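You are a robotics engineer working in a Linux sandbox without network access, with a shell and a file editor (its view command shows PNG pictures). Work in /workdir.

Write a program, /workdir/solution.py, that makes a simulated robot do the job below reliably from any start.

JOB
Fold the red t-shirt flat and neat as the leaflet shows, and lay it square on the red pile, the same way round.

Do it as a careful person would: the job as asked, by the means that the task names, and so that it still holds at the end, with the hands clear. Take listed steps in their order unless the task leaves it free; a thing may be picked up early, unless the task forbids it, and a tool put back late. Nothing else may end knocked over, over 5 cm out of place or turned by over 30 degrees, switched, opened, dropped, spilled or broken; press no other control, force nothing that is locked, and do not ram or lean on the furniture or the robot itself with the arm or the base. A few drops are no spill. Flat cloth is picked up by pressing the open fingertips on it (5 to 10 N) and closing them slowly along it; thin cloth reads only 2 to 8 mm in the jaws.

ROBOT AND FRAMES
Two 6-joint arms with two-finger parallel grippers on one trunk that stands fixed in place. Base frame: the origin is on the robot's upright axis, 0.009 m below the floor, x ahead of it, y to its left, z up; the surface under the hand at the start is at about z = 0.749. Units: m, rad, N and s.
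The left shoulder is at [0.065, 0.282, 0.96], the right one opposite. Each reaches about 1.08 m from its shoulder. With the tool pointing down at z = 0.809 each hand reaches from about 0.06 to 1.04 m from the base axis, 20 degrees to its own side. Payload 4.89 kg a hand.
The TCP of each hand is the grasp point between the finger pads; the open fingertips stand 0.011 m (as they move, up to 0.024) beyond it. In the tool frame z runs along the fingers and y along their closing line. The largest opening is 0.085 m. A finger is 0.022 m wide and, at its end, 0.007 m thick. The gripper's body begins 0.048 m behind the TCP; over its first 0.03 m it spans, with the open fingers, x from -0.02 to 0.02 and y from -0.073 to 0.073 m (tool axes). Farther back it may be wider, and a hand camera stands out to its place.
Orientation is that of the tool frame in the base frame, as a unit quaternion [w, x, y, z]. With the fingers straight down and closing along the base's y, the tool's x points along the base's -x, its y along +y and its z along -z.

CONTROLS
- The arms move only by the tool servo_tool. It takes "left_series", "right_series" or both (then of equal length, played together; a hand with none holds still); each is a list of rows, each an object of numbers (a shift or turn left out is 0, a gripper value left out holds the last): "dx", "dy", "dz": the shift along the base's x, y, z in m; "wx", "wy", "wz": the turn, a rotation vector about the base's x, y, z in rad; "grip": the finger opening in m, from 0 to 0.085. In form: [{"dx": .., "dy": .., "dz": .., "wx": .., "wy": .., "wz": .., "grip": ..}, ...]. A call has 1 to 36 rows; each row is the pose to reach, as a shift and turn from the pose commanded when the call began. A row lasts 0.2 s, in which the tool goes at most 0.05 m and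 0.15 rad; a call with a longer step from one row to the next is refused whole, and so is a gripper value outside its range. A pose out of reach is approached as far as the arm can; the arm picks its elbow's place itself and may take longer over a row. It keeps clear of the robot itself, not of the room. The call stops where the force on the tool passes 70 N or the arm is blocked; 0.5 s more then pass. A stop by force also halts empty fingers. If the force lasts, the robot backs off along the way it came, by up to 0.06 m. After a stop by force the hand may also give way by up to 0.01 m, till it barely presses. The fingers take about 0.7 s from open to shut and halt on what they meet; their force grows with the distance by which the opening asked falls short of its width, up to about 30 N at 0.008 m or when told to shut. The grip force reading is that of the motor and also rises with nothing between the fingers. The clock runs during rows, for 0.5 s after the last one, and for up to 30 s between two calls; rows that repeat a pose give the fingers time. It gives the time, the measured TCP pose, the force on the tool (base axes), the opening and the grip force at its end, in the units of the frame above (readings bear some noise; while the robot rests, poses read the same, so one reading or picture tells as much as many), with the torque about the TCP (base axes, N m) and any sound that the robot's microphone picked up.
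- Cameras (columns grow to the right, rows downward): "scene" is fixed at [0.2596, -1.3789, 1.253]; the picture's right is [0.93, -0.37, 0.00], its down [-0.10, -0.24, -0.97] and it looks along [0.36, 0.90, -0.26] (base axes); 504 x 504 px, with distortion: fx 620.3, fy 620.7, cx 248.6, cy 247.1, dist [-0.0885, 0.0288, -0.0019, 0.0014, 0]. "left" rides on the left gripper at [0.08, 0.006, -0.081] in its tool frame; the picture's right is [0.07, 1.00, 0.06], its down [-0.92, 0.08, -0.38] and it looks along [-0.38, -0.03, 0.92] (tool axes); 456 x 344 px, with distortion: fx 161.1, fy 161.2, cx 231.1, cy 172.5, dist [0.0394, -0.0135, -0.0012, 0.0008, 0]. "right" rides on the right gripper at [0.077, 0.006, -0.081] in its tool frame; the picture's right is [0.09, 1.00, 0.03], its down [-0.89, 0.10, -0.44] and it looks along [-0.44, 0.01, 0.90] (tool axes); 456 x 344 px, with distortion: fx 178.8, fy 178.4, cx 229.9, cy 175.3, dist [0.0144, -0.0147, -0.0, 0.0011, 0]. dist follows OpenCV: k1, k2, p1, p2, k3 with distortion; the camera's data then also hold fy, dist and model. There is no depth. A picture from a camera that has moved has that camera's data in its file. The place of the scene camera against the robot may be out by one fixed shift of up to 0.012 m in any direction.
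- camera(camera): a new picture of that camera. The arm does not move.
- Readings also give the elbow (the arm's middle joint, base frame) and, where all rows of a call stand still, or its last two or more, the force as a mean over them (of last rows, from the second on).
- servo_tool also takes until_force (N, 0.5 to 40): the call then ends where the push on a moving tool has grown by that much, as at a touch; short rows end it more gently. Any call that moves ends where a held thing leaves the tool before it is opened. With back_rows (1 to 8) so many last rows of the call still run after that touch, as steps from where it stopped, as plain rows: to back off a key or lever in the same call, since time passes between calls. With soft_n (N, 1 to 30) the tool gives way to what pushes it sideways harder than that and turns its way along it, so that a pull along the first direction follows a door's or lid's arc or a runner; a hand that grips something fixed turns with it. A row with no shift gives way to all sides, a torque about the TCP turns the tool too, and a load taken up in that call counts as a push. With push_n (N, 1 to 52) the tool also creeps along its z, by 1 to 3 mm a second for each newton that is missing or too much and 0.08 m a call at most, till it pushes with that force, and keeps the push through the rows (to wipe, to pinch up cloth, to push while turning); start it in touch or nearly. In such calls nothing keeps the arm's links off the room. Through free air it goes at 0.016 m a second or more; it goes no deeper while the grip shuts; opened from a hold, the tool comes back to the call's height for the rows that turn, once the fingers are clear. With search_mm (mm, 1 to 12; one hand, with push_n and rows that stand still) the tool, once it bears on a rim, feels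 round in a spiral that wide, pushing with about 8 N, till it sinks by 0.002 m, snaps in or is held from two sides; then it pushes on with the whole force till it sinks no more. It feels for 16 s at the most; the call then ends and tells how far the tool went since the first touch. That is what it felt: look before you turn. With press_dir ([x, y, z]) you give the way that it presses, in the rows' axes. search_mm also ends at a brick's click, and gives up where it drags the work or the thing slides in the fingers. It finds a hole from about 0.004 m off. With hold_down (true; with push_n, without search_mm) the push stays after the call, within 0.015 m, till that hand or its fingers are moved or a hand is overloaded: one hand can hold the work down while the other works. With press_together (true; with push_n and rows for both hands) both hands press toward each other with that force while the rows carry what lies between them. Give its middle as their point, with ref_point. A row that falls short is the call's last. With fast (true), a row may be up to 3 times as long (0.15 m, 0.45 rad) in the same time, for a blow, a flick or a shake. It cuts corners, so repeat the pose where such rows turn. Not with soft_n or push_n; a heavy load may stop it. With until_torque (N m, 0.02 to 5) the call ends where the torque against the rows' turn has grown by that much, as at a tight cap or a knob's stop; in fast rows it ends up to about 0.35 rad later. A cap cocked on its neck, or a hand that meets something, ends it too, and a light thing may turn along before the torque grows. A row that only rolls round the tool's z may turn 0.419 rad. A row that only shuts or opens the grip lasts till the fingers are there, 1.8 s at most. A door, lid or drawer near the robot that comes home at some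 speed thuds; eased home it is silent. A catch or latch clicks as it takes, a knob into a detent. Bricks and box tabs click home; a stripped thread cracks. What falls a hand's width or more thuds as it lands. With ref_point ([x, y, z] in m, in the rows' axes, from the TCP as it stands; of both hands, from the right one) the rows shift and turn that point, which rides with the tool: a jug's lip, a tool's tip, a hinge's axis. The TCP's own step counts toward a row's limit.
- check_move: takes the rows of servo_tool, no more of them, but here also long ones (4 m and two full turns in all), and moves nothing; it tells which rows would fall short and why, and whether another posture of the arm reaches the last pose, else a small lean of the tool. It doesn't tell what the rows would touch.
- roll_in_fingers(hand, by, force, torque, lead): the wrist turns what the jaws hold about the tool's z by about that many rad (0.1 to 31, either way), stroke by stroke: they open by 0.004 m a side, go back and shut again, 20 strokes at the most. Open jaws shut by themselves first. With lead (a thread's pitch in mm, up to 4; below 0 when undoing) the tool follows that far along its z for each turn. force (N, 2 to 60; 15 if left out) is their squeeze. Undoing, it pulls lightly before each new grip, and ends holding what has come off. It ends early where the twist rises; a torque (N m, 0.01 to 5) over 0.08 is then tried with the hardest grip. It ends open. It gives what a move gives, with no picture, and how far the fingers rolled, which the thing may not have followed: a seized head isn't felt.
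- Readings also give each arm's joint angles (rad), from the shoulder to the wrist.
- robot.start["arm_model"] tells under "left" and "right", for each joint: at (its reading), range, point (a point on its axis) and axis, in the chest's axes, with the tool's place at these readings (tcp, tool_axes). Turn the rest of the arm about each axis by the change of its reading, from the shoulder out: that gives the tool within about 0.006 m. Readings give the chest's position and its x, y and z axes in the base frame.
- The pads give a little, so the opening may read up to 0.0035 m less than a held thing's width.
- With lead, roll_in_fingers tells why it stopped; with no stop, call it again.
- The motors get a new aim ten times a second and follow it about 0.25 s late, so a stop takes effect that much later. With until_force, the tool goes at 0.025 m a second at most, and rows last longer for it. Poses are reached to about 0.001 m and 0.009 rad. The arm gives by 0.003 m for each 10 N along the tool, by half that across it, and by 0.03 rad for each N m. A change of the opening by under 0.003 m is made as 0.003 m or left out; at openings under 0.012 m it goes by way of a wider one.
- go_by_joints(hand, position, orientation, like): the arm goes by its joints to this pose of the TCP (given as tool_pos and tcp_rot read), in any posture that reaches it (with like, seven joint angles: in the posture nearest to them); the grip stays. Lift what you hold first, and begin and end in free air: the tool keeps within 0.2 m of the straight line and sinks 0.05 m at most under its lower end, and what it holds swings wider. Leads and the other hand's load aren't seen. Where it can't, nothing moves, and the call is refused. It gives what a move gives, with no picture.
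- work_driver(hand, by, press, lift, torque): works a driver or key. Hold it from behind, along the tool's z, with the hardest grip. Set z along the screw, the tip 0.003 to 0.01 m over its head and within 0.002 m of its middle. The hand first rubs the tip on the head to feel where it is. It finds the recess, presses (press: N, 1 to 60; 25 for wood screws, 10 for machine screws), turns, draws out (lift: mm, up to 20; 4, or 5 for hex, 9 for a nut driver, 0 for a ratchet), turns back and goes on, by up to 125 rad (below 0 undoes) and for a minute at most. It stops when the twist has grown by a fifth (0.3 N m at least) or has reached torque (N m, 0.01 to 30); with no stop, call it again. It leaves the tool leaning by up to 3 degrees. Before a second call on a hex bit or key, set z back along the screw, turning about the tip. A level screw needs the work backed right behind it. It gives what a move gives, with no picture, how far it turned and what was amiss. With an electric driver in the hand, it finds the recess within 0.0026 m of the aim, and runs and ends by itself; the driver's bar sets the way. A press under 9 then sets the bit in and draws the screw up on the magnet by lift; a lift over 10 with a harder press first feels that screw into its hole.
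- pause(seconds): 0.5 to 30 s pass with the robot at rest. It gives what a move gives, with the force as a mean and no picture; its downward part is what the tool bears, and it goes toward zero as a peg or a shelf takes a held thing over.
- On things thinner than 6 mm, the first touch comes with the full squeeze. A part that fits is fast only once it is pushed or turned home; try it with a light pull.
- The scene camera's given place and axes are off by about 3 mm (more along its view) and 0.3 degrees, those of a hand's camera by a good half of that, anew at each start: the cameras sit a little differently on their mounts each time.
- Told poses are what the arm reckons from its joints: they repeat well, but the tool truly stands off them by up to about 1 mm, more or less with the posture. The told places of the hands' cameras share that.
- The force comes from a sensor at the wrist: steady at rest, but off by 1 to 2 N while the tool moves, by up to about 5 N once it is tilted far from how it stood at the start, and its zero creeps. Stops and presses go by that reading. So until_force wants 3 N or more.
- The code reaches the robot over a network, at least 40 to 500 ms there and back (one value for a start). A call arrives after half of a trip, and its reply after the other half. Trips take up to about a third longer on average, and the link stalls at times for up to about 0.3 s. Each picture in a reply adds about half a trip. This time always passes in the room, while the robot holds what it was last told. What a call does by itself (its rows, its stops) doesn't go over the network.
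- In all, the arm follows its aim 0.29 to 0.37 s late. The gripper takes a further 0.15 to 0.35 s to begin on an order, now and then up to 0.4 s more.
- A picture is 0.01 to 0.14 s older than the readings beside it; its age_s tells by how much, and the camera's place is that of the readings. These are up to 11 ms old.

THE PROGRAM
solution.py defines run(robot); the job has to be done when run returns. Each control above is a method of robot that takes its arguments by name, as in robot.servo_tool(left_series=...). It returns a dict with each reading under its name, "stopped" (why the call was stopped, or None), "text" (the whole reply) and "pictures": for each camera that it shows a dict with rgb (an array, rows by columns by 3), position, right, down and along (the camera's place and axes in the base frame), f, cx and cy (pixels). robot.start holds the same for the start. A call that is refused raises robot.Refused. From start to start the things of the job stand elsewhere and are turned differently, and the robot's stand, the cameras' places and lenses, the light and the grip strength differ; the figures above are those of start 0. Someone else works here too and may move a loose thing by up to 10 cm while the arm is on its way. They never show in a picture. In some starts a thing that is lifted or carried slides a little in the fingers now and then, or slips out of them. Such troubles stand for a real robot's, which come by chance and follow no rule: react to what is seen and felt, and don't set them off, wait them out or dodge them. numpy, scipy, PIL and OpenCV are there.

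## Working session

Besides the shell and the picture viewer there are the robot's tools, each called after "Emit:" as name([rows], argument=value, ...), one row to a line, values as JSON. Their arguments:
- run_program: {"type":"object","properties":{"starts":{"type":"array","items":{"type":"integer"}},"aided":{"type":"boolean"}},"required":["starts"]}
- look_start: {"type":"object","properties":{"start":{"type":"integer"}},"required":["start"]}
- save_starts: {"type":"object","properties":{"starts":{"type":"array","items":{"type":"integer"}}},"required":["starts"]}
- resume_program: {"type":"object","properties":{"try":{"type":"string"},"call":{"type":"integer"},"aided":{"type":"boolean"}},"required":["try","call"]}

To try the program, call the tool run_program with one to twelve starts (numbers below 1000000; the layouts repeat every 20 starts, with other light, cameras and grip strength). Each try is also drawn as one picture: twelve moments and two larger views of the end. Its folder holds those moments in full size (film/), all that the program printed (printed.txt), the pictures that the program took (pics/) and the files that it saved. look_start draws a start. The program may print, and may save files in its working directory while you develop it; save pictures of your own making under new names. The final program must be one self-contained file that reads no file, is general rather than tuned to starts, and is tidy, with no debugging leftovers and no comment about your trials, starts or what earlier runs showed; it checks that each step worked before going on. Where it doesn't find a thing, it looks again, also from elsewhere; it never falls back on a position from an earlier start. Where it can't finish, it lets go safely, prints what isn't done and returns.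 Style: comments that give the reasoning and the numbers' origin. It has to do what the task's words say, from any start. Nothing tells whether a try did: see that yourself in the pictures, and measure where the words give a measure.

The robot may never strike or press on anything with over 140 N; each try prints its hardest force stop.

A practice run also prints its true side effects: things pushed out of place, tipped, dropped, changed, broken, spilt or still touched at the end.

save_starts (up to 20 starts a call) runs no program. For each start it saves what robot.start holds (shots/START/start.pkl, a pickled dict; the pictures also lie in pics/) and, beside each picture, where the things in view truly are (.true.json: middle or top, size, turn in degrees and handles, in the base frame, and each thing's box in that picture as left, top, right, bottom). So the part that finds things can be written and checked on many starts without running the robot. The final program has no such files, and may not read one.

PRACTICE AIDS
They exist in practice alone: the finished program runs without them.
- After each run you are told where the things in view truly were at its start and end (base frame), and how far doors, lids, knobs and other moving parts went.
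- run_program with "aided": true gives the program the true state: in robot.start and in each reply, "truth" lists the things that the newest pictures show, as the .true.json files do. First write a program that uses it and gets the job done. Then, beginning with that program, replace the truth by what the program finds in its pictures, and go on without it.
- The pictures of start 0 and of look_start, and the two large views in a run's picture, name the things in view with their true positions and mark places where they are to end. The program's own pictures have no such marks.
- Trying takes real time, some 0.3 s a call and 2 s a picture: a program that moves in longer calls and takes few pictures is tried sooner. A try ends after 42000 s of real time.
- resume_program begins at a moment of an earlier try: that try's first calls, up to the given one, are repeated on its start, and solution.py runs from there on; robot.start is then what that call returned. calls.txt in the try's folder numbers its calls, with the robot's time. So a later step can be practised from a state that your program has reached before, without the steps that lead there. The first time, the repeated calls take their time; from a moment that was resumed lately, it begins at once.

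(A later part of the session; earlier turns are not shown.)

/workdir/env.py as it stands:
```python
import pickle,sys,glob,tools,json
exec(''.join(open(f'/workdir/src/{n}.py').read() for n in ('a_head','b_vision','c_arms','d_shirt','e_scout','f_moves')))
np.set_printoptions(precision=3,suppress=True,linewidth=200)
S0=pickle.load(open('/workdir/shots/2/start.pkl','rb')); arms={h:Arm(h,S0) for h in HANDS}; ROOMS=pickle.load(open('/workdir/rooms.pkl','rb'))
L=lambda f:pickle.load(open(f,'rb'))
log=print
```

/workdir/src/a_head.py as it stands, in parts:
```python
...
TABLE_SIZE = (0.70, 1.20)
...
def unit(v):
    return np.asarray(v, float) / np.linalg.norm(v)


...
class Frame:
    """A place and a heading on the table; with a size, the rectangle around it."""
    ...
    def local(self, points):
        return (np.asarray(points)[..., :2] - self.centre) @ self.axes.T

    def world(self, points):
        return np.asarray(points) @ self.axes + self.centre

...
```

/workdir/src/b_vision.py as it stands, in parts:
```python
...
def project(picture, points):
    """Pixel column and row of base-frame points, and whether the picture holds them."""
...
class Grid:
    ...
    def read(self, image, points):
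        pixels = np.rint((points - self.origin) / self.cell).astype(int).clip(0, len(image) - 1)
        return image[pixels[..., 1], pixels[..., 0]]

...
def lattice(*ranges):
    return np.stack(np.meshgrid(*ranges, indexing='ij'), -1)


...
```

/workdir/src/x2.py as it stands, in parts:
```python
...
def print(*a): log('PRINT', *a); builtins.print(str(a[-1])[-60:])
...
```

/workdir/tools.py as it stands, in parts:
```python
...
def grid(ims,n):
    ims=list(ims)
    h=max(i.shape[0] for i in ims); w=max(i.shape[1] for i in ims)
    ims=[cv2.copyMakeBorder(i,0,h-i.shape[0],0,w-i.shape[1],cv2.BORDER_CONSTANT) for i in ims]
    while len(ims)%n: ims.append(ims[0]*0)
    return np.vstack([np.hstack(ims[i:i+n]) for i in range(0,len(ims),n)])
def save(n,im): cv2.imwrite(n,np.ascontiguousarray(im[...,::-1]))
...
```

View /workdir/v/a.png

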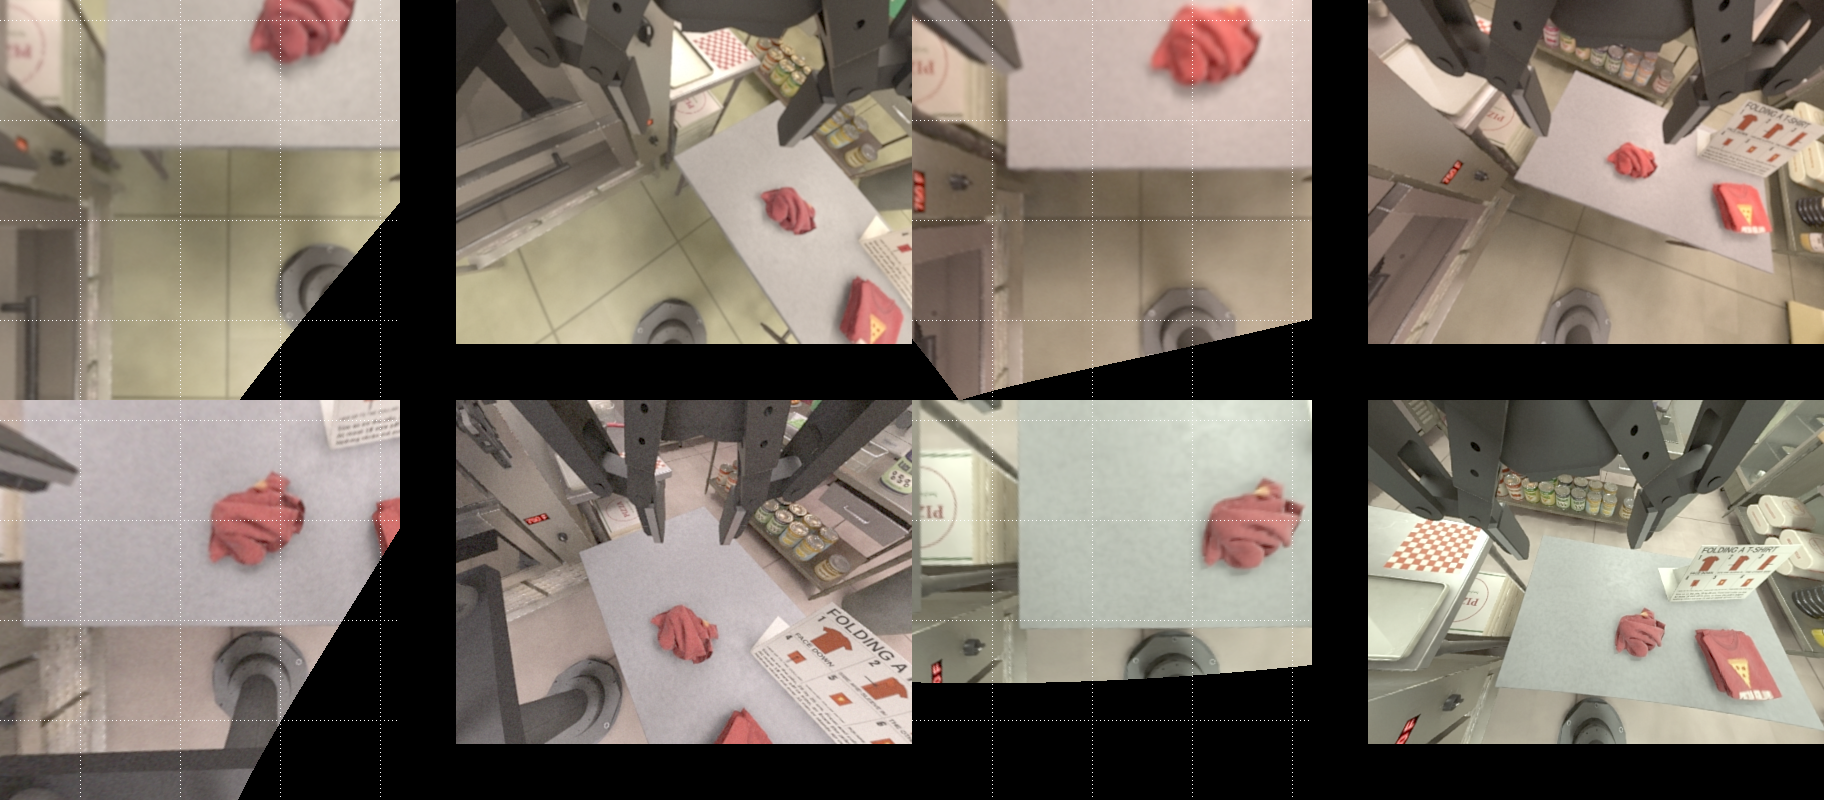

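```bash
cd /workdir && python3 - <<'E'
exec(open('env.py').read())
def ray(i,f,u,v):
    p=L(f'runs/011_start{i}/pk/{f}.pkl'); T=Frame(*ROOMS[i]['table'])
    K=np.array([[p['f'],0,p['cx']],[0,p['fy'],p['cy']],[0,0,1]]); q=cv2.undistortPoints(np.array([[[455.-u,343.-v]]]),K,np.array(p['dist'],float))[0,0]
    d=np.r_[q,1]@np.array([p['right'],p['down'],p['along']]); o=np.array(p['position'])
    return np.r_[T.local(o),o[2]],unit(np.r_[T.axes@d[:2],d[2]])
def tri(*rs):
    A=sum(np.eye(3)-np.outer(d,d) for o,d in rs); b=sum((np.eye(3)-np.outer(d,d))@o for o,d in rs); x=np.linalg.solve(A,b); return x,[np.linalg.norm(np.cross(x-o,d)).round(3) for o,d in rs]
print('display',tri(ray(19,'002_left',1451-1368,173),ray(1,'017_right',537-456,518-400),ray(1,'002_left',1407-1368,730-400)))
print('side table corner',tri(ray(7,'002_left',758-456,59),ray(1,'002_left',1484-1368,531-400)))
ims=[]
for y in (.66,.8):
  for i,f in ((7,'002_left'),(7,'005_left'),(19,'002_left'),(7,'017_right')):
    p=L(f'runs/011_start{i}/pk/{f}.pkl'); T=Frame(*ROOMS[i]['table'],TABLE_SIZE)
    g=lattice(np.arange(1.6,.4,-.005),np.arange(-1.6,.2,.005))
    u,v,ok=project(p,np.dstack([T.world(np.dstack([g[...,1],g[...,1]*0+y])),g[...,0]]))
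    im=cv2.remap(p['rgb'],u.astype('f4'),v.astype('f4'),1)*ok[...,None]; im=(255*(im/255)**.6).astype('u1'); im[20::100,::4]=255; im[::4,20::100]=255; ims.append(im)
tools.save('v/a.png',tools.grid(ims,4))
E
```

```text
display (array([-0.422,  0.746,  0.847]), [np.float64(0.008), np.float64(0.004), np.float64(0.011)])
side table corner (array([0.148, 0.745, 0.944]), [np.float64(0.001), np.float64(0.001)])
```

View /workdir/v/a.png

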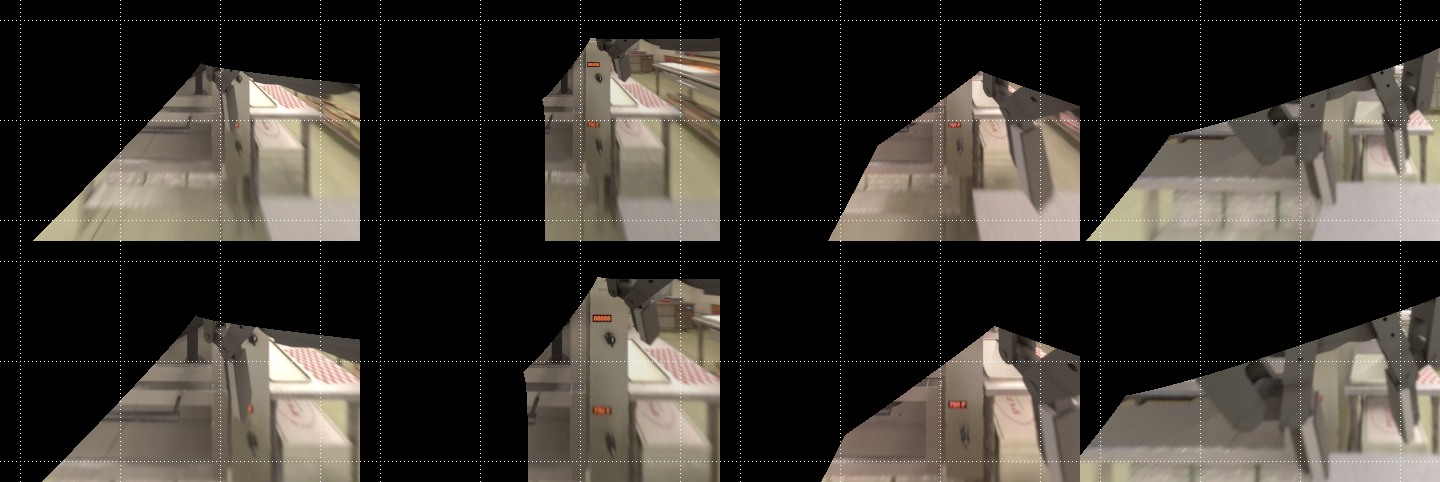

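```bash
cd /workdir && ls && wc -l src/*.py && cat src/a_head.py
```

```text
__pycache__
build.sh
ed.py
env.py
mk
mock.py
mockall.sh
pics
rooms.pkl
runs
sheet.py
shots
solution.py
src
start0
t_feas.py
t_rooms.py
t_see.py
t_survey.py
tools.py
v
   73 src/a_head.py
  234 src/b_vision.py
   66 src/base0.py
  399 src/c_arms.py
  125 src/d_shirt.py
   41 src/dev.py
   11 src/e1.py
   11 src/e2.py
   81 src/e3.py
    8 src/e4.py
  125 src/e_scout.py
   91 src/f_moves.py
  380 src/g_job.py
   16 src/x1.py
   33 src/x2.py
   18 src/x3.py
 1712 total
"""Fold the red t-shirt as the leaflet shows and lay it on the pile."""
import itertools

import cv2
import numpy as np
from scipy import ndimage, optimize
from scipy.spatial import cKDTree
from scipy.spatial.transform import Rotation

HANDS = ('left', 'right')
SIDE = {'left': 1, 'right': -1}

# Sizes of the things, in m, as the cameras measure them.
TABLE_SIZE = (0.70, 1.20)
LEAFLET_SIZE = (0.193, 0.42)
LEAFLET_HEIGHT = 0.265
LEAFLET_LEAN = 0.135           # how far its top edge stands behind its foot
ROUGH_TABLE_Z = 0.745          # the task's figure; good to 15 mm, so it is then felt


class Setback(Exception):
    """A step did not work, but looking again and going on may mend it."""


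class GiveUp(Exception):
    """The job cannot be finished."""


# ---------------------------------------------------------------- plane geometry

def unit(v):
    return np.asarray(v, float) / np.linalg.norm(v)


def heading(angle):
    return np.array([np.cos(angle), np.sin(angle)])


def angle_of(v):
    return np.arctan2(v[1], v[0])


def wrap(angle):
    return (angle + np.pi) % (2 * np.pi) - np.pi


def left_of(v):
    return np.array([-v[1], v[0]])


class Frame:
    """A place and a heading on the table; with a size, the rectangle around it."""

    def __init__(self, centre, angle, size=(0, 0)):
        self.centre = np.array(centre, float)
        self.angle = float(angle)
        self.size = np.array(size, float)
        self.axes = np.array([heading(angle), left_of(heading(angle))])

    def local(self, points):
        return (np.asarray(points)[..., :2] - self.centre) @ self.axes.T

    def world(self, points):
        return np.asarray(points) @ self.axes + self.centre

    def outside(self, points):
        """Distance of points from the rectangle, below zero within it."""
        over = np.abs(self.local(points)) - self.size / 2
        return np.linalg.norm(np.maximum(over, 0), axis=-1) + np.minimum(over.max(-1), 0)

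    def corners(self):
        return self.world(self.size / 2 * [[1, 1], [-1, 1], [-1, -1], [1, -1]])
```

```bash
cd /workdir && cat src/c_arms.py
```

```text
# ---------------------------------------------------------------- the arms' shape and reach
#
# A pose is six numbers: the place of the shut fingertips, the yaw of the line along which
# the fingers close (0: along y), and the level direction in which the fingers lean, as long
# as their angle from the vertical. Blending such numbers never winds the wrist the long way.

# Lengths between the joint axes, from robot.start['arm_model'].
UPPER_ARM, FOREARM, WRIST_INSET, WRIST_LINK, WRIST_TO_TCP = 0.425, 0.392, 0.134, 0.100, 0.242
TCP_TO_TIP = 0.024
REACH = UPPER_ARM + FOREARM - 0.008     # short of the straight elbow, where the arm crawls
ROLL_RANGE = 2.9                        # the last joint ends at 3.05 rad
BALLS = np.array([0.06, 0.06, 0.07, 0.07, 0.05, 0.05, 0.05,      # upper arm, elbow, forearm
                  0.06, 0.06, 0.06, 0.05, 0.045,                 # wrist and gripper body
                  0.03, 0.026, 0.026, 0.02])                     # camera, knuckles, fingers
UP = np.array([0, 0, 1.0])


def rotation_of(poses):
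    flat = poses.reshape(-1, 6)
    lean = Rotation.from_rotvec(np.c_[flat[:, 5], -flat[:, 4], np.zeros(len(flat))])
    turned = (lean * Rotation.from_rotvec(flat[:, 3:4] * UP)).as_matrix()
    return (turned * [-1, 1, -1]).reshape(poses.shape[:-1] + (3, 3))


def pose_from(tcp, rotation):
    fingers = rotation[:, 2]
    slope = np.hypot(*fingers[:2])
    pose = np.r_[tcp + TCP_TO_TIP * fingers, 0, fingers[:2] * np.arctan2(slope, -fingers[2]) / max(slope, 1e-9)]
    rest = rotation_of(pose).T @ rotation
    pose[3] = -angle_of(rest[:, 0])
    return pose


def pose_at(xy, z, closing, lean=(0, 0)):
    """The pose with the fingertips at a place, closing along a level direction."""
    return np.r_[xy, z, angle_of(closing) - np.pi / 2, lean]


def raised(pose, by):
    return pose + np.r_[0, 0, by, 0, 0, 0]


def tip_rise(opening):
    """How far open fingertips stand back from shut ones: 13 mm wide open, on 57 mm links."""
    return 0.057 - np.sqrt(0.057 ** 2 - (opening / 2 - 0.0063) ** 2)


class Arm:
    """Where an arm's links are in a pose, elbow up."""

    def __init__(self, hand, start):
        self.side = SIDE[hand]
        self.base = np.add(start['arm_model'][hand]['point'][0], start['chest position'])
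        self.home = np.r_[self.base + [0.42, 0.03 * self.side, 0.17], 0, 0, 0]

    def shape(self, poses):
        """Middles of balls that cover the arm, its overreach, and its joints' spare travel."""
        rotation = rotation_of(poses)
        tool_x, tool_y, tool_z = np.moveaxis(rotation, -1, 0)
        tip = poses[..., :3]
        wrist = tip - (WRIST_TO_TCP + TCP_TO_TIP) * tool_z
        out = wrist - self.base
        radius = np.maximum(np.hypot(out[..., 0], out[..., 1]), 0.14)
        bearing = np.arctan2(out[..., 1], out[..., 0]) + self.side * np.arcsin(WRIST_INSET / radius)
        ahead = np.stack([np.cos(bearing), np.sin(bearing), 0 * bearing], -1)
        across = np.cross(UP, ahead)
        link = np.cross(tool_z, across)
        off_singular = np.linalg.norm(link, axis=-1)
        link /= np.maximum(off_singular, 1e-6)[..., None]
        knee = wrist - WRIST_LINK * link
        run, rise = ((knee - self.base) * ahead).sum(-1), knee[..., 2] - self.base[2]
        span = np.hypot(run, rise)
        lift = np.arctan2(rise, run) + np.arccos(np.clip(
            (UPPER_ARM ** 2 + span ** 2 - FOREARM ** 2) / (2 * UPPER_ARM * span), -1, 1))
        upper = UPPER_ARM * (np.cos(lift)[..., None] * ahead + np.sin(lift)[..., None] * UP)
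        inset = -self.side * WRIST_INSET * across
        elbow, end = self.base + upper, knee - inset
        balls = [self.base + inset + f * upper for f in (0.4, 0.7, 1)]
        balls += [elbow + f * (end - elbow) for f in (0, 0.25, 0.5, 0.75, 1)]
        balls += [knee, wrist, tip - 0.19 * tool_z, tip - 0.12 * tool_z, tip - 0.11 * tool_z + 0.085 * tool_x,
                  tip - 0.075 * tool_z + 0.04 * tool_y, tip - 0.075 * tool_z - 0.04 * tool_y, tip - 0.02 * tool_z]
        roll = np.arctan2((np.cross(link, tool_x) * tool_z).sum(-1), -(link * tool_x).sum(-1))
        wound = poses[..., 3] - bearing
        roll = wound + wrap(roll - wound)
        spare = np.minimum.reduce([span - 0.25, radius - 0.25, 0.3 * (off_singular - 0.45),
                                   0.3 * (ROLL_RANGE - np.abs(roll))])
        return np.stack(balls, -2), span - REACH, spare

    def drawn_in(self, poses):
        """The poses, each brought toward the shoulder by as much as it is out of reach."""
        poses = np.array(poses, float)
        for _ in range(4):
            out = poses[..., :2] - self.base[:2]
            over = np.maximum(self.shape(poses)[1], 0)
            poses[..., :2] -= out * (over / np.linalg.norm(out, axis=-1))[..., None]
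        return poses


def gap_between(balls, other):
    apart = np.linalg.norm(balls[..., :, None, :] - other[..., None, :, :], axis=-1)
    return (apart - BALLS - BALLS[:, None]).min((-1, -2))


class Room:
    """What has been found out about the table and the things on it."""

    def __init__(self):
        self.z = ROUGH_TABLE_Z
        self.table = self.leaflet = self.pile = None
        self.pile_height = 0.065

    def gap(self, balls):
        """The least clearance of an arm from the things; fingers may touch table and pile."""
        height = balls[..., 2] - self.z
        gap = (height - BALLS)[..., :-1].min(-1) + 0.015
        if self.table:
            # Beyond the table's ends stand other furniture, up to 0.15 m higher.
            beyond = np.abs(self.table.local(balls)[..., 1]) - TABLE_SIZE[1] / 2
            gap = np.minimum(gap, (np.maximum(0.2 - beyond, height - 0.17) - BALLS).min(-1))
        if self.pile:
            apart = np.maximum(self.pile.outside(balls), height - self.pile_height + 0.015)
            gap = np.minimum(gap, (apart - BALLS)[..., :-1].min(-1))
        if self.leaflet:
            behind_foot = self.leaflet.local(balls)[..., 0] + LEAFLET_SIZE[0] / 2
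            off_face = (height * LEAFLET_LEAN - behind_foot * LEAFLET_HEIGHT) / np.hypot(LEAFLET_LEAN, LEAFLET_HEIGHT)
            apart = np.maximum.reduce([self.leaflet.outside(balls), height - LEAFLET_HEIGHT, off_face])
            gap = np.minimum(gap, (apart - BALLS).min(-1) - 0.015)
        return gap

    def free(self, points):
        """How far points on the table are from its rim, the pile and the leaflet."""
        return np.minimum.reduce([-self.table.outside(points), self.pile.outside(points),
                                  self.leaflet.outside(points) - 0.01])

    def spots(self, margin):
        """Places on the table, 3 cm apart, with that much free room around them."""
        spots = self.table.world(lattice(*(np.arange(-size / 2, size / 2, 0.03) for size in TABLE_SIZE)))
        return spots[self.free(spots) > margin]


# ---------------------------------------------------------------- choosing hands and leans

IMPOSSIBLE = 100.0
LEVEL_LEANS = np.radians([0, 8, -8, 16, -16, 24, -24, 32, -32])
FREE_LEANS = np.array([[0, 0]] + [np.radians(tilt) * heading(a) for tilt in (12, 25, 40, 58)
                                  for a in np.radians(np.arange(0, 360, 36))])


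def tightness(gap):
    """The cost of a clearance: nothing from 4 cm on, and prohibitive below zero."""
    return np.where(gap < 0, IMPOSSIBLE * (1 - gap), (np.maximum(0.04 - gap, 0) / 0.04) ** 2)


class Planner:
    """Fits wished-for tracks of poses to the arms.

    Fingers that press on the table must both touch it, so in a track's `pressed` stages a
    hand may lean only about its closing line; in the others any way. A hand may also be
    turned by half a turn, and by `turns` where the closing line is not critical.
    """

    def __init__(self, arms, room):
        self.arms, self.room = arms, room

    def choices(self, hand, tracks, pressed, turn):
        """For tracks (..., stage, 6): poses (..., stage, lean, 6), their balls and their costs."""
        arm = self.arms[hand]
        tracks = np.array(tracks, float)
        yaw = np.unwrap(tracks[..., 3], axis=-1) + turn
        out = tracks[..., :2] - arm.base[:2]
        wound = yaw - np.arctan2(out[..., 1], out[..., 0]) - 0.2 * arm.side
        middle = (wound.max(-1, keepdims=True) + wound.min(-1, keepdims=True)) / 2
        tracks[..., 3] = yaw + wrap(middle) - middle
        leans = np.broadcast_to(FREE_LEANS, tracks.shape[:-1] + FREE_LEANS.shape).copy()
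        level = np.resize(LEVEL_LEANS, len(FREE_LEANS))[:, None]
        weight = np.ones((tracks.shape[-2], 1))
        for stage in pressed:
            leans[..., stage, :, :] = level * np.moveaxis(heading(tracks[..., stage, 3]), 0, -1)[..., None, :]
            weight[stage] = 8
        poses = np.repeat(tracks[..., None, :], len(FREE_LEANS), -2)
        poses[..., 4:] += leans
        balls, over, spare = arm.shape(poses)
        gap = np.minimum.reduce([self.room.gap(balls), spare, -4 * over])
        return poses, balls, tightness(gap) + weight * (leans ** 2).sum(-1)

    def rough_cost(self, tracks, pressed=(0,), hands=HANDS):
        """The cost of many sets of tracks (set, track, stage, 6), the arms taken one by one."""
        cost = {hand: np.min([self.choices(hand, tracks, pressed, turn)[2].min(-1).sum(-1)
                              for turn in (0, np.pi)], 0) for hand in hands}
        return np.min([sum(cost[hand][:, k] for k, hand in enumerate(order))
                       for order in itertools.permutations(hands, np.shape(tracks)[1])], 0)

    def plan(self, tracks, pressed=(0,), turns=(0,), orders=None, held=False):
        """The cheapest way to follow one or two tracks: its cost, and poses for each hand.

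        `orders` lists which hands may take the tracks. With `held`, the yaws stay as given.
        """
        best = (np.inf, None)
        for order in orders or itertools.permutations(HANDS, len(tracks)):
            ways = []
            for hand, track in zip(order, tracks):
                found = [(3 * turn ** 2, *self.choices(hand, track, pressed, turn + half))
                         for turn in turns for half in ((0,) if held else (0, np.pi))]
                ways.append([(way[0] + way[3].min(-1).sum(), *way) for way in found])
            for pair in sorted(itertools.product(*ways), key=lambda pair: sum(way[0] for way in pair))[:12]:
                if sum(way[0] for way in pair) >= best[0] or best[1] and max(way[0] for way in pair) > IMPOSSIBLE:
                    break
                cost, poses = self.together([way[2:] for way in pair])
                cost += sum(way[1] for way in pair)
                if cost < best[0]:
                    best = (cost, dict(zip(order, poses)))
        return best

    @staticmethod
    def together(ways):
        """Stage by stage, the leans that keep the arms apart and change least."""
        total, chosen = 0, []
        extra = [np.zeros(2) for _ in ways]
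        for stage in range(len(ways[0][0])):
            leans = [poses[stage, :, 4:] - poses[stage, 0, 4:] for poses, _, _ in ways]
            costs = [way[2][stage] + 0.5 * ((lean - before) ** 2).sum(-1)
                     for way, lean, before in zip(ways, leans, extra)]
            picks = [cost.argmin() for cost in costs]
            least = sum(cost.min() for cost in costs)
            if len(ways) == 2:
                first, second = (way[1][stage].astype(np.float32) for way in ways)
                if least < IMPOSSIBLE and gap_between(first[picks[0]], second[picks[1]]) < 0.04:
                    both = costs[0][:, None] + costs[1] + tightness(gap_between(first[:, None], second))
                    picks, least = np.unravel_index(both.argmin(), both.shape), both.min()
            total += least
            extra = [lean[k] for lean, k in zip(leans, picks)]
            chosen.append([way[0][stage, k] for way, k in zip(ways, picks)])
        return total, np.swapaxes(chosen, 0, 1)


# ---------------------------------------------------------------- moving and looking

ROW_SHIFT, ROW_TURN, CALL_ROWS = 0.044, 0.14, 36      # just inside servo_tool's limits
WIDE_OPEN = 0.085
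PRESS_N = 7                                           # the task asks for 5 to 10 N on cloth


class Hands:
    """The robot's controls in terms of poses."""

    def __init__(self, robot, room):
        self.robot, self.room = robot, room
        self.arms = {hand: Arm(hand, robot.start) for hand in HANDS}
        self.pose = {}
        self.note(robot.start)

    def note(self, reply):
        self.reply = reply
        for hand in HANDS:
            rotation = Rotation.from_quat(np.roll(reply[hand + '_tcp_rot'], -1)).as_matrix()
            # Of the yaws a whole turn apart, only one lies within the last joint's range.
            pose = pose_from(np.array(reply[hand + '_tool_pos']), rotation)
            poses = pose + np.outer((0, 1, -1), (0, 0, 0, 2 * np.pi, 0, 0))
            self.pose[hand] = poses[self.arms[hand].shape(poses)[2].argmax()]

    def width(self, hand):
        return self.reply[hand + '_width']

    def force(self, hand):
        return np.array(self.reply[hand + '_ft_force'])

    def blend(self, tracks, pace=ROW_SHIFT):
        """Poses row by row from where the hands are through the stages of their tracks."""
        stops = np.array([np.vstack([self.pose[hand], track]) for hand, track in tracks.items()])
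        paces = np.broadcast_to(pace, stops.shape[1] - 1)
        rows = []
        for k, step in enumerate(paces):
            leg = stops[:, k + 1] - stops[:, k]
            turn = np.hypot(leg[:, 3], np.linalg.norm(leg[:, 4:], axis=1)).max() * 1.15
            count = int(np.ceil(max(np.linalg.norm(leg[:, :3], axis=1).max() / step,
                                    turn / (ROW_TURN * max(1, step / ROW_SHIFT)), 1)))
            rows += [stops[:, k] + leg * (n + 1) / count for n in range(count)]
        return dict(zip(tracks, np.swapaxes(rows, 0, 1)))

    def play(self, rows, grip=None, **options):
        """Run rows of poses; `grip` is one opening or one for each row. True if a touch ended it."""
        count = len(next(iter(rows.values())))
        for first in range(0, count, CALL_ROWS):
            part = slice(first, first + CALL_ROWS)
            series = {}
            for hand, poses in rows.items():
                poses = np.vstack([self.pose[hand], poses[part]])
                rotation = rotation_of(poses)
                tcp = poses[:, :3] - TCP_TO_TIP * rotation[:, :, 2]
                steps = np.c_[tcp[1:] - tcp[0], Rotation.from_matrix(rotation[1:] @ rotation[0].T).as_rotvec()]
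                if grip is not None:
                    steps = np.c_[steps, np.broadcast_to(grip, count)[part]]
                series[hand + '_series'] = [dict(zip(('dx', 'dy', 'dz', 'wx', 'wy', 'wz', 'grip'), step))
                                            for step in steps.tolist()]
            try:
                self.note(self.robot.servo_tool(**series, **options))
            except self.robot.Refused as refusal:
                raise Setback(f'a move was refused: {refusal}')
            stopped = self.reply['stopped']
            if stopped and 'as much as was asked' in stopped:
                return True
            if stopped:
                raise Setback(stopped)
            short = max(np.linalg.norm(self.pose[hand][:3] - poses[part][-1][:3]) for hand, poses in rows.items())
            if short > 0.015 and 'push_n' not in options:
                raise Setback(f'a hand fell short by {short:.3f} m')
        return False

    def follow(self, tracks, pace=ROW_SHIFT, grip=None, **options):
        if np.max(pace) > ROW_SHIFT:
            options['fast'] = True
        return self.play(self.blend(tracks, pace), grip, **options)

    def clearance(self, rows):
        """The least gap along rows of poses, for the arms against each other and the things."""
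        shapes = [self.arms[hand].shape(np.atleast_2d(rows.get(hand, self.pose[hand]))) for hand in HANDS]
        return min(gap_between(shapes[0][0], shapes[1][0]).min(),
                   *(min(self.room.gap(balls).min(), spare.min() + 0.02) for balls, _, spare in shapes))

    def go(self, goals, grip=None, then=None):
        """Bring empty hands to poses through free air. A hand with no goal makes way, also for
        the tracks `then` that are to follow."""
        goals = dict(goals)
        for hand in HANDS:
            if hand not in goals:
                other, = goals
                ahead = self.blend({other: np.vstack([goals[other], *(then or {}).values()])})[other]
                crowded = gap_between(self.arms[other].shape(ahead)[0], self.arms[hand].shape(self.pose[hand])[0])
                goals[hand] = self.arms[hand].home if crowded.min() < 0.08 else self.pose[hand]
        best = (-np.inf, None)
        for height, *styles in itertools.product((0.13, 0.34), *[('direct', 'early', 'late', 'by home')] * 2):
            tracks = {}
            for hand, style in zip(HANDS, styles):
                leave, arrive = (raised(pose, max(0, self.room.z + height - pose[2]))
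                                 for pose in (self.pose[hand], goals[hand]))
                middle = {'direct': (leave + arrive) / 2, 'early': arrive, 'late': leave,
                          'by home': self.arms[hand].home}[style]
                tracks[hand] = [leave, middle, arrive, goals[hand]]
            rows = {hand: self.arms[hand].drawn_in(poses) for hand, poses in self.blend(tracks, 0.04).items()}
            worth = min(self.clearance(rows), 0.03) - 2e-4 * len(rows['left'])
            if worth > best[0]:
                best = (worth, rows)
        if self.clearance(best[1]) < min(self.clearance({}), 0) - 0.015:
            log('noway', self.pose, goals, self.clearance(best[1]), self.clearance(goals))
            raise Setback('no clear way for the hands')
        self.play(best[1], grip)

    def picture(self, hand):
        """A picture from a hand's camera, with a mask of what the robot itself hides in it."""
        picture = dict(self.robot.camera(camera=hand)['pictures'][hand])
        rows, cols = picture['rgb'].shape[:2]
        pixels = np.stack(np.meshgrid(np.arange(1.5, cols, 4), np.arange(1.5, rows, 4)), -1)
        lens = np.array([[picture['f'], 0, picture['cx']], [0, picture.get('fy', picture['f']), picture['cy']], [0, 0, 1]])
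        flat = cv2.undistortPoints(pixels.reshape(-1, 1, 2), lens, np.array(picture.get('dist', (0,) * 5), float))[:, 0]
        rays = np.c_[flat, np.ones(len(flat))] @ np.array([picture['right'], picture['down'], picture['along']])
        rays /= np.linalg.norm(rays, axis=1, keepdims=True)
        # Its own fingers hide all beyond the line from the lens over the fingertips' edge.
        rotation = rotation_of(self.pose[hand])
        to_edge = (self.pose[hand][:3] - picture['position']) @ rotation + [0.015, 0, 0.002]
        in_tool = rays @ rotation
        hidden = in_tool[:, 0] * to_edge[2] < in_tool[:, 2] * to_edge[0]
        for other in HANDS:
            balls = self.arms[other].shape(self.pose[other])[0] - picture['position']
            for ball, radius in list(zip(balls, BALLS + 0.025))[:8 if other == hand else None]:
                hidden |= rays @ ball > np.sqrt(max(ball @ ball - radius ** 2, 0))
        picture['hidden'] = cv2.resize(hidden.reshape(pixels.shape[:2]).astype(np.uint8), (cols, rows),
                                       interpolation=cv2.INTER_NEAREST)
        return picture

    def viewpoint(self, hand, target, height, over=None):
        """A pose from which a hand's camera sees the target from as nearly above `over` as the
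        arm allows, and its cost. The clear part of the picture lies around the fingers' direction."""
        arm = self.arms[hand]
        over = target if over is None else over
        out = unit(over - arm.base[:2])
        back, turn, tilt, higher = lattice(np.arange(-0.06, 0.7, 0.03), np.radians([0, 25, -25, 50, -50]),
                                           np.radians([0, 7]), [0, 0.08, 0.16]).reshape(-1, 4).T
        lens = np.c_[over - back[:, None] * out, self.room.z + height + higher]
        yaw = angle_of(out) + turn
        aim = target - lens[:, :2]
        slope = np.maximum(np.linalg.norm(aim, axis=1), 1e-6)
        lean = aim * (np.arctan2(slope, height + higher) / slope)[:, None] + (heading(yaw) * (tilt - 0.06)).T
        poses = np.c_[lens, yaw, lean]
        poses[:, :3] += rotation_of(poses) @ [-0.078, 0, 0.105]
        balls, too_far, spare = arm.shape(poses)
        cost = (0.1 * tightness(np.minimum.reduce([self.room.gap(balls), spare, -4 * too_far]))
                + np.abs(back) + 0.02 * np.abs(turn) + 0.3 * tilt + 0.6 * higher)
        return cost.min(), poses[cost.argmin()]

    def look(self, target, height, over=None, hands=HANDS):
        """A picture of a place on the table, taken by the hand that has the better view."""
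        views = {hand: self.viewpoint(hand, target, height, over) for hand in hands}
        hand = min(views, key=lambda hand: views[hand][0] + 0.05 * np.linalg.norm(views[hand][1][:3] - self.arms[hand].home[:3]))
        goals = {other: self.arms[other].home for other in HANDS}
        goals[hand] = views[hand][1]
        self.go(goals)
        return self.picture(hand)
```

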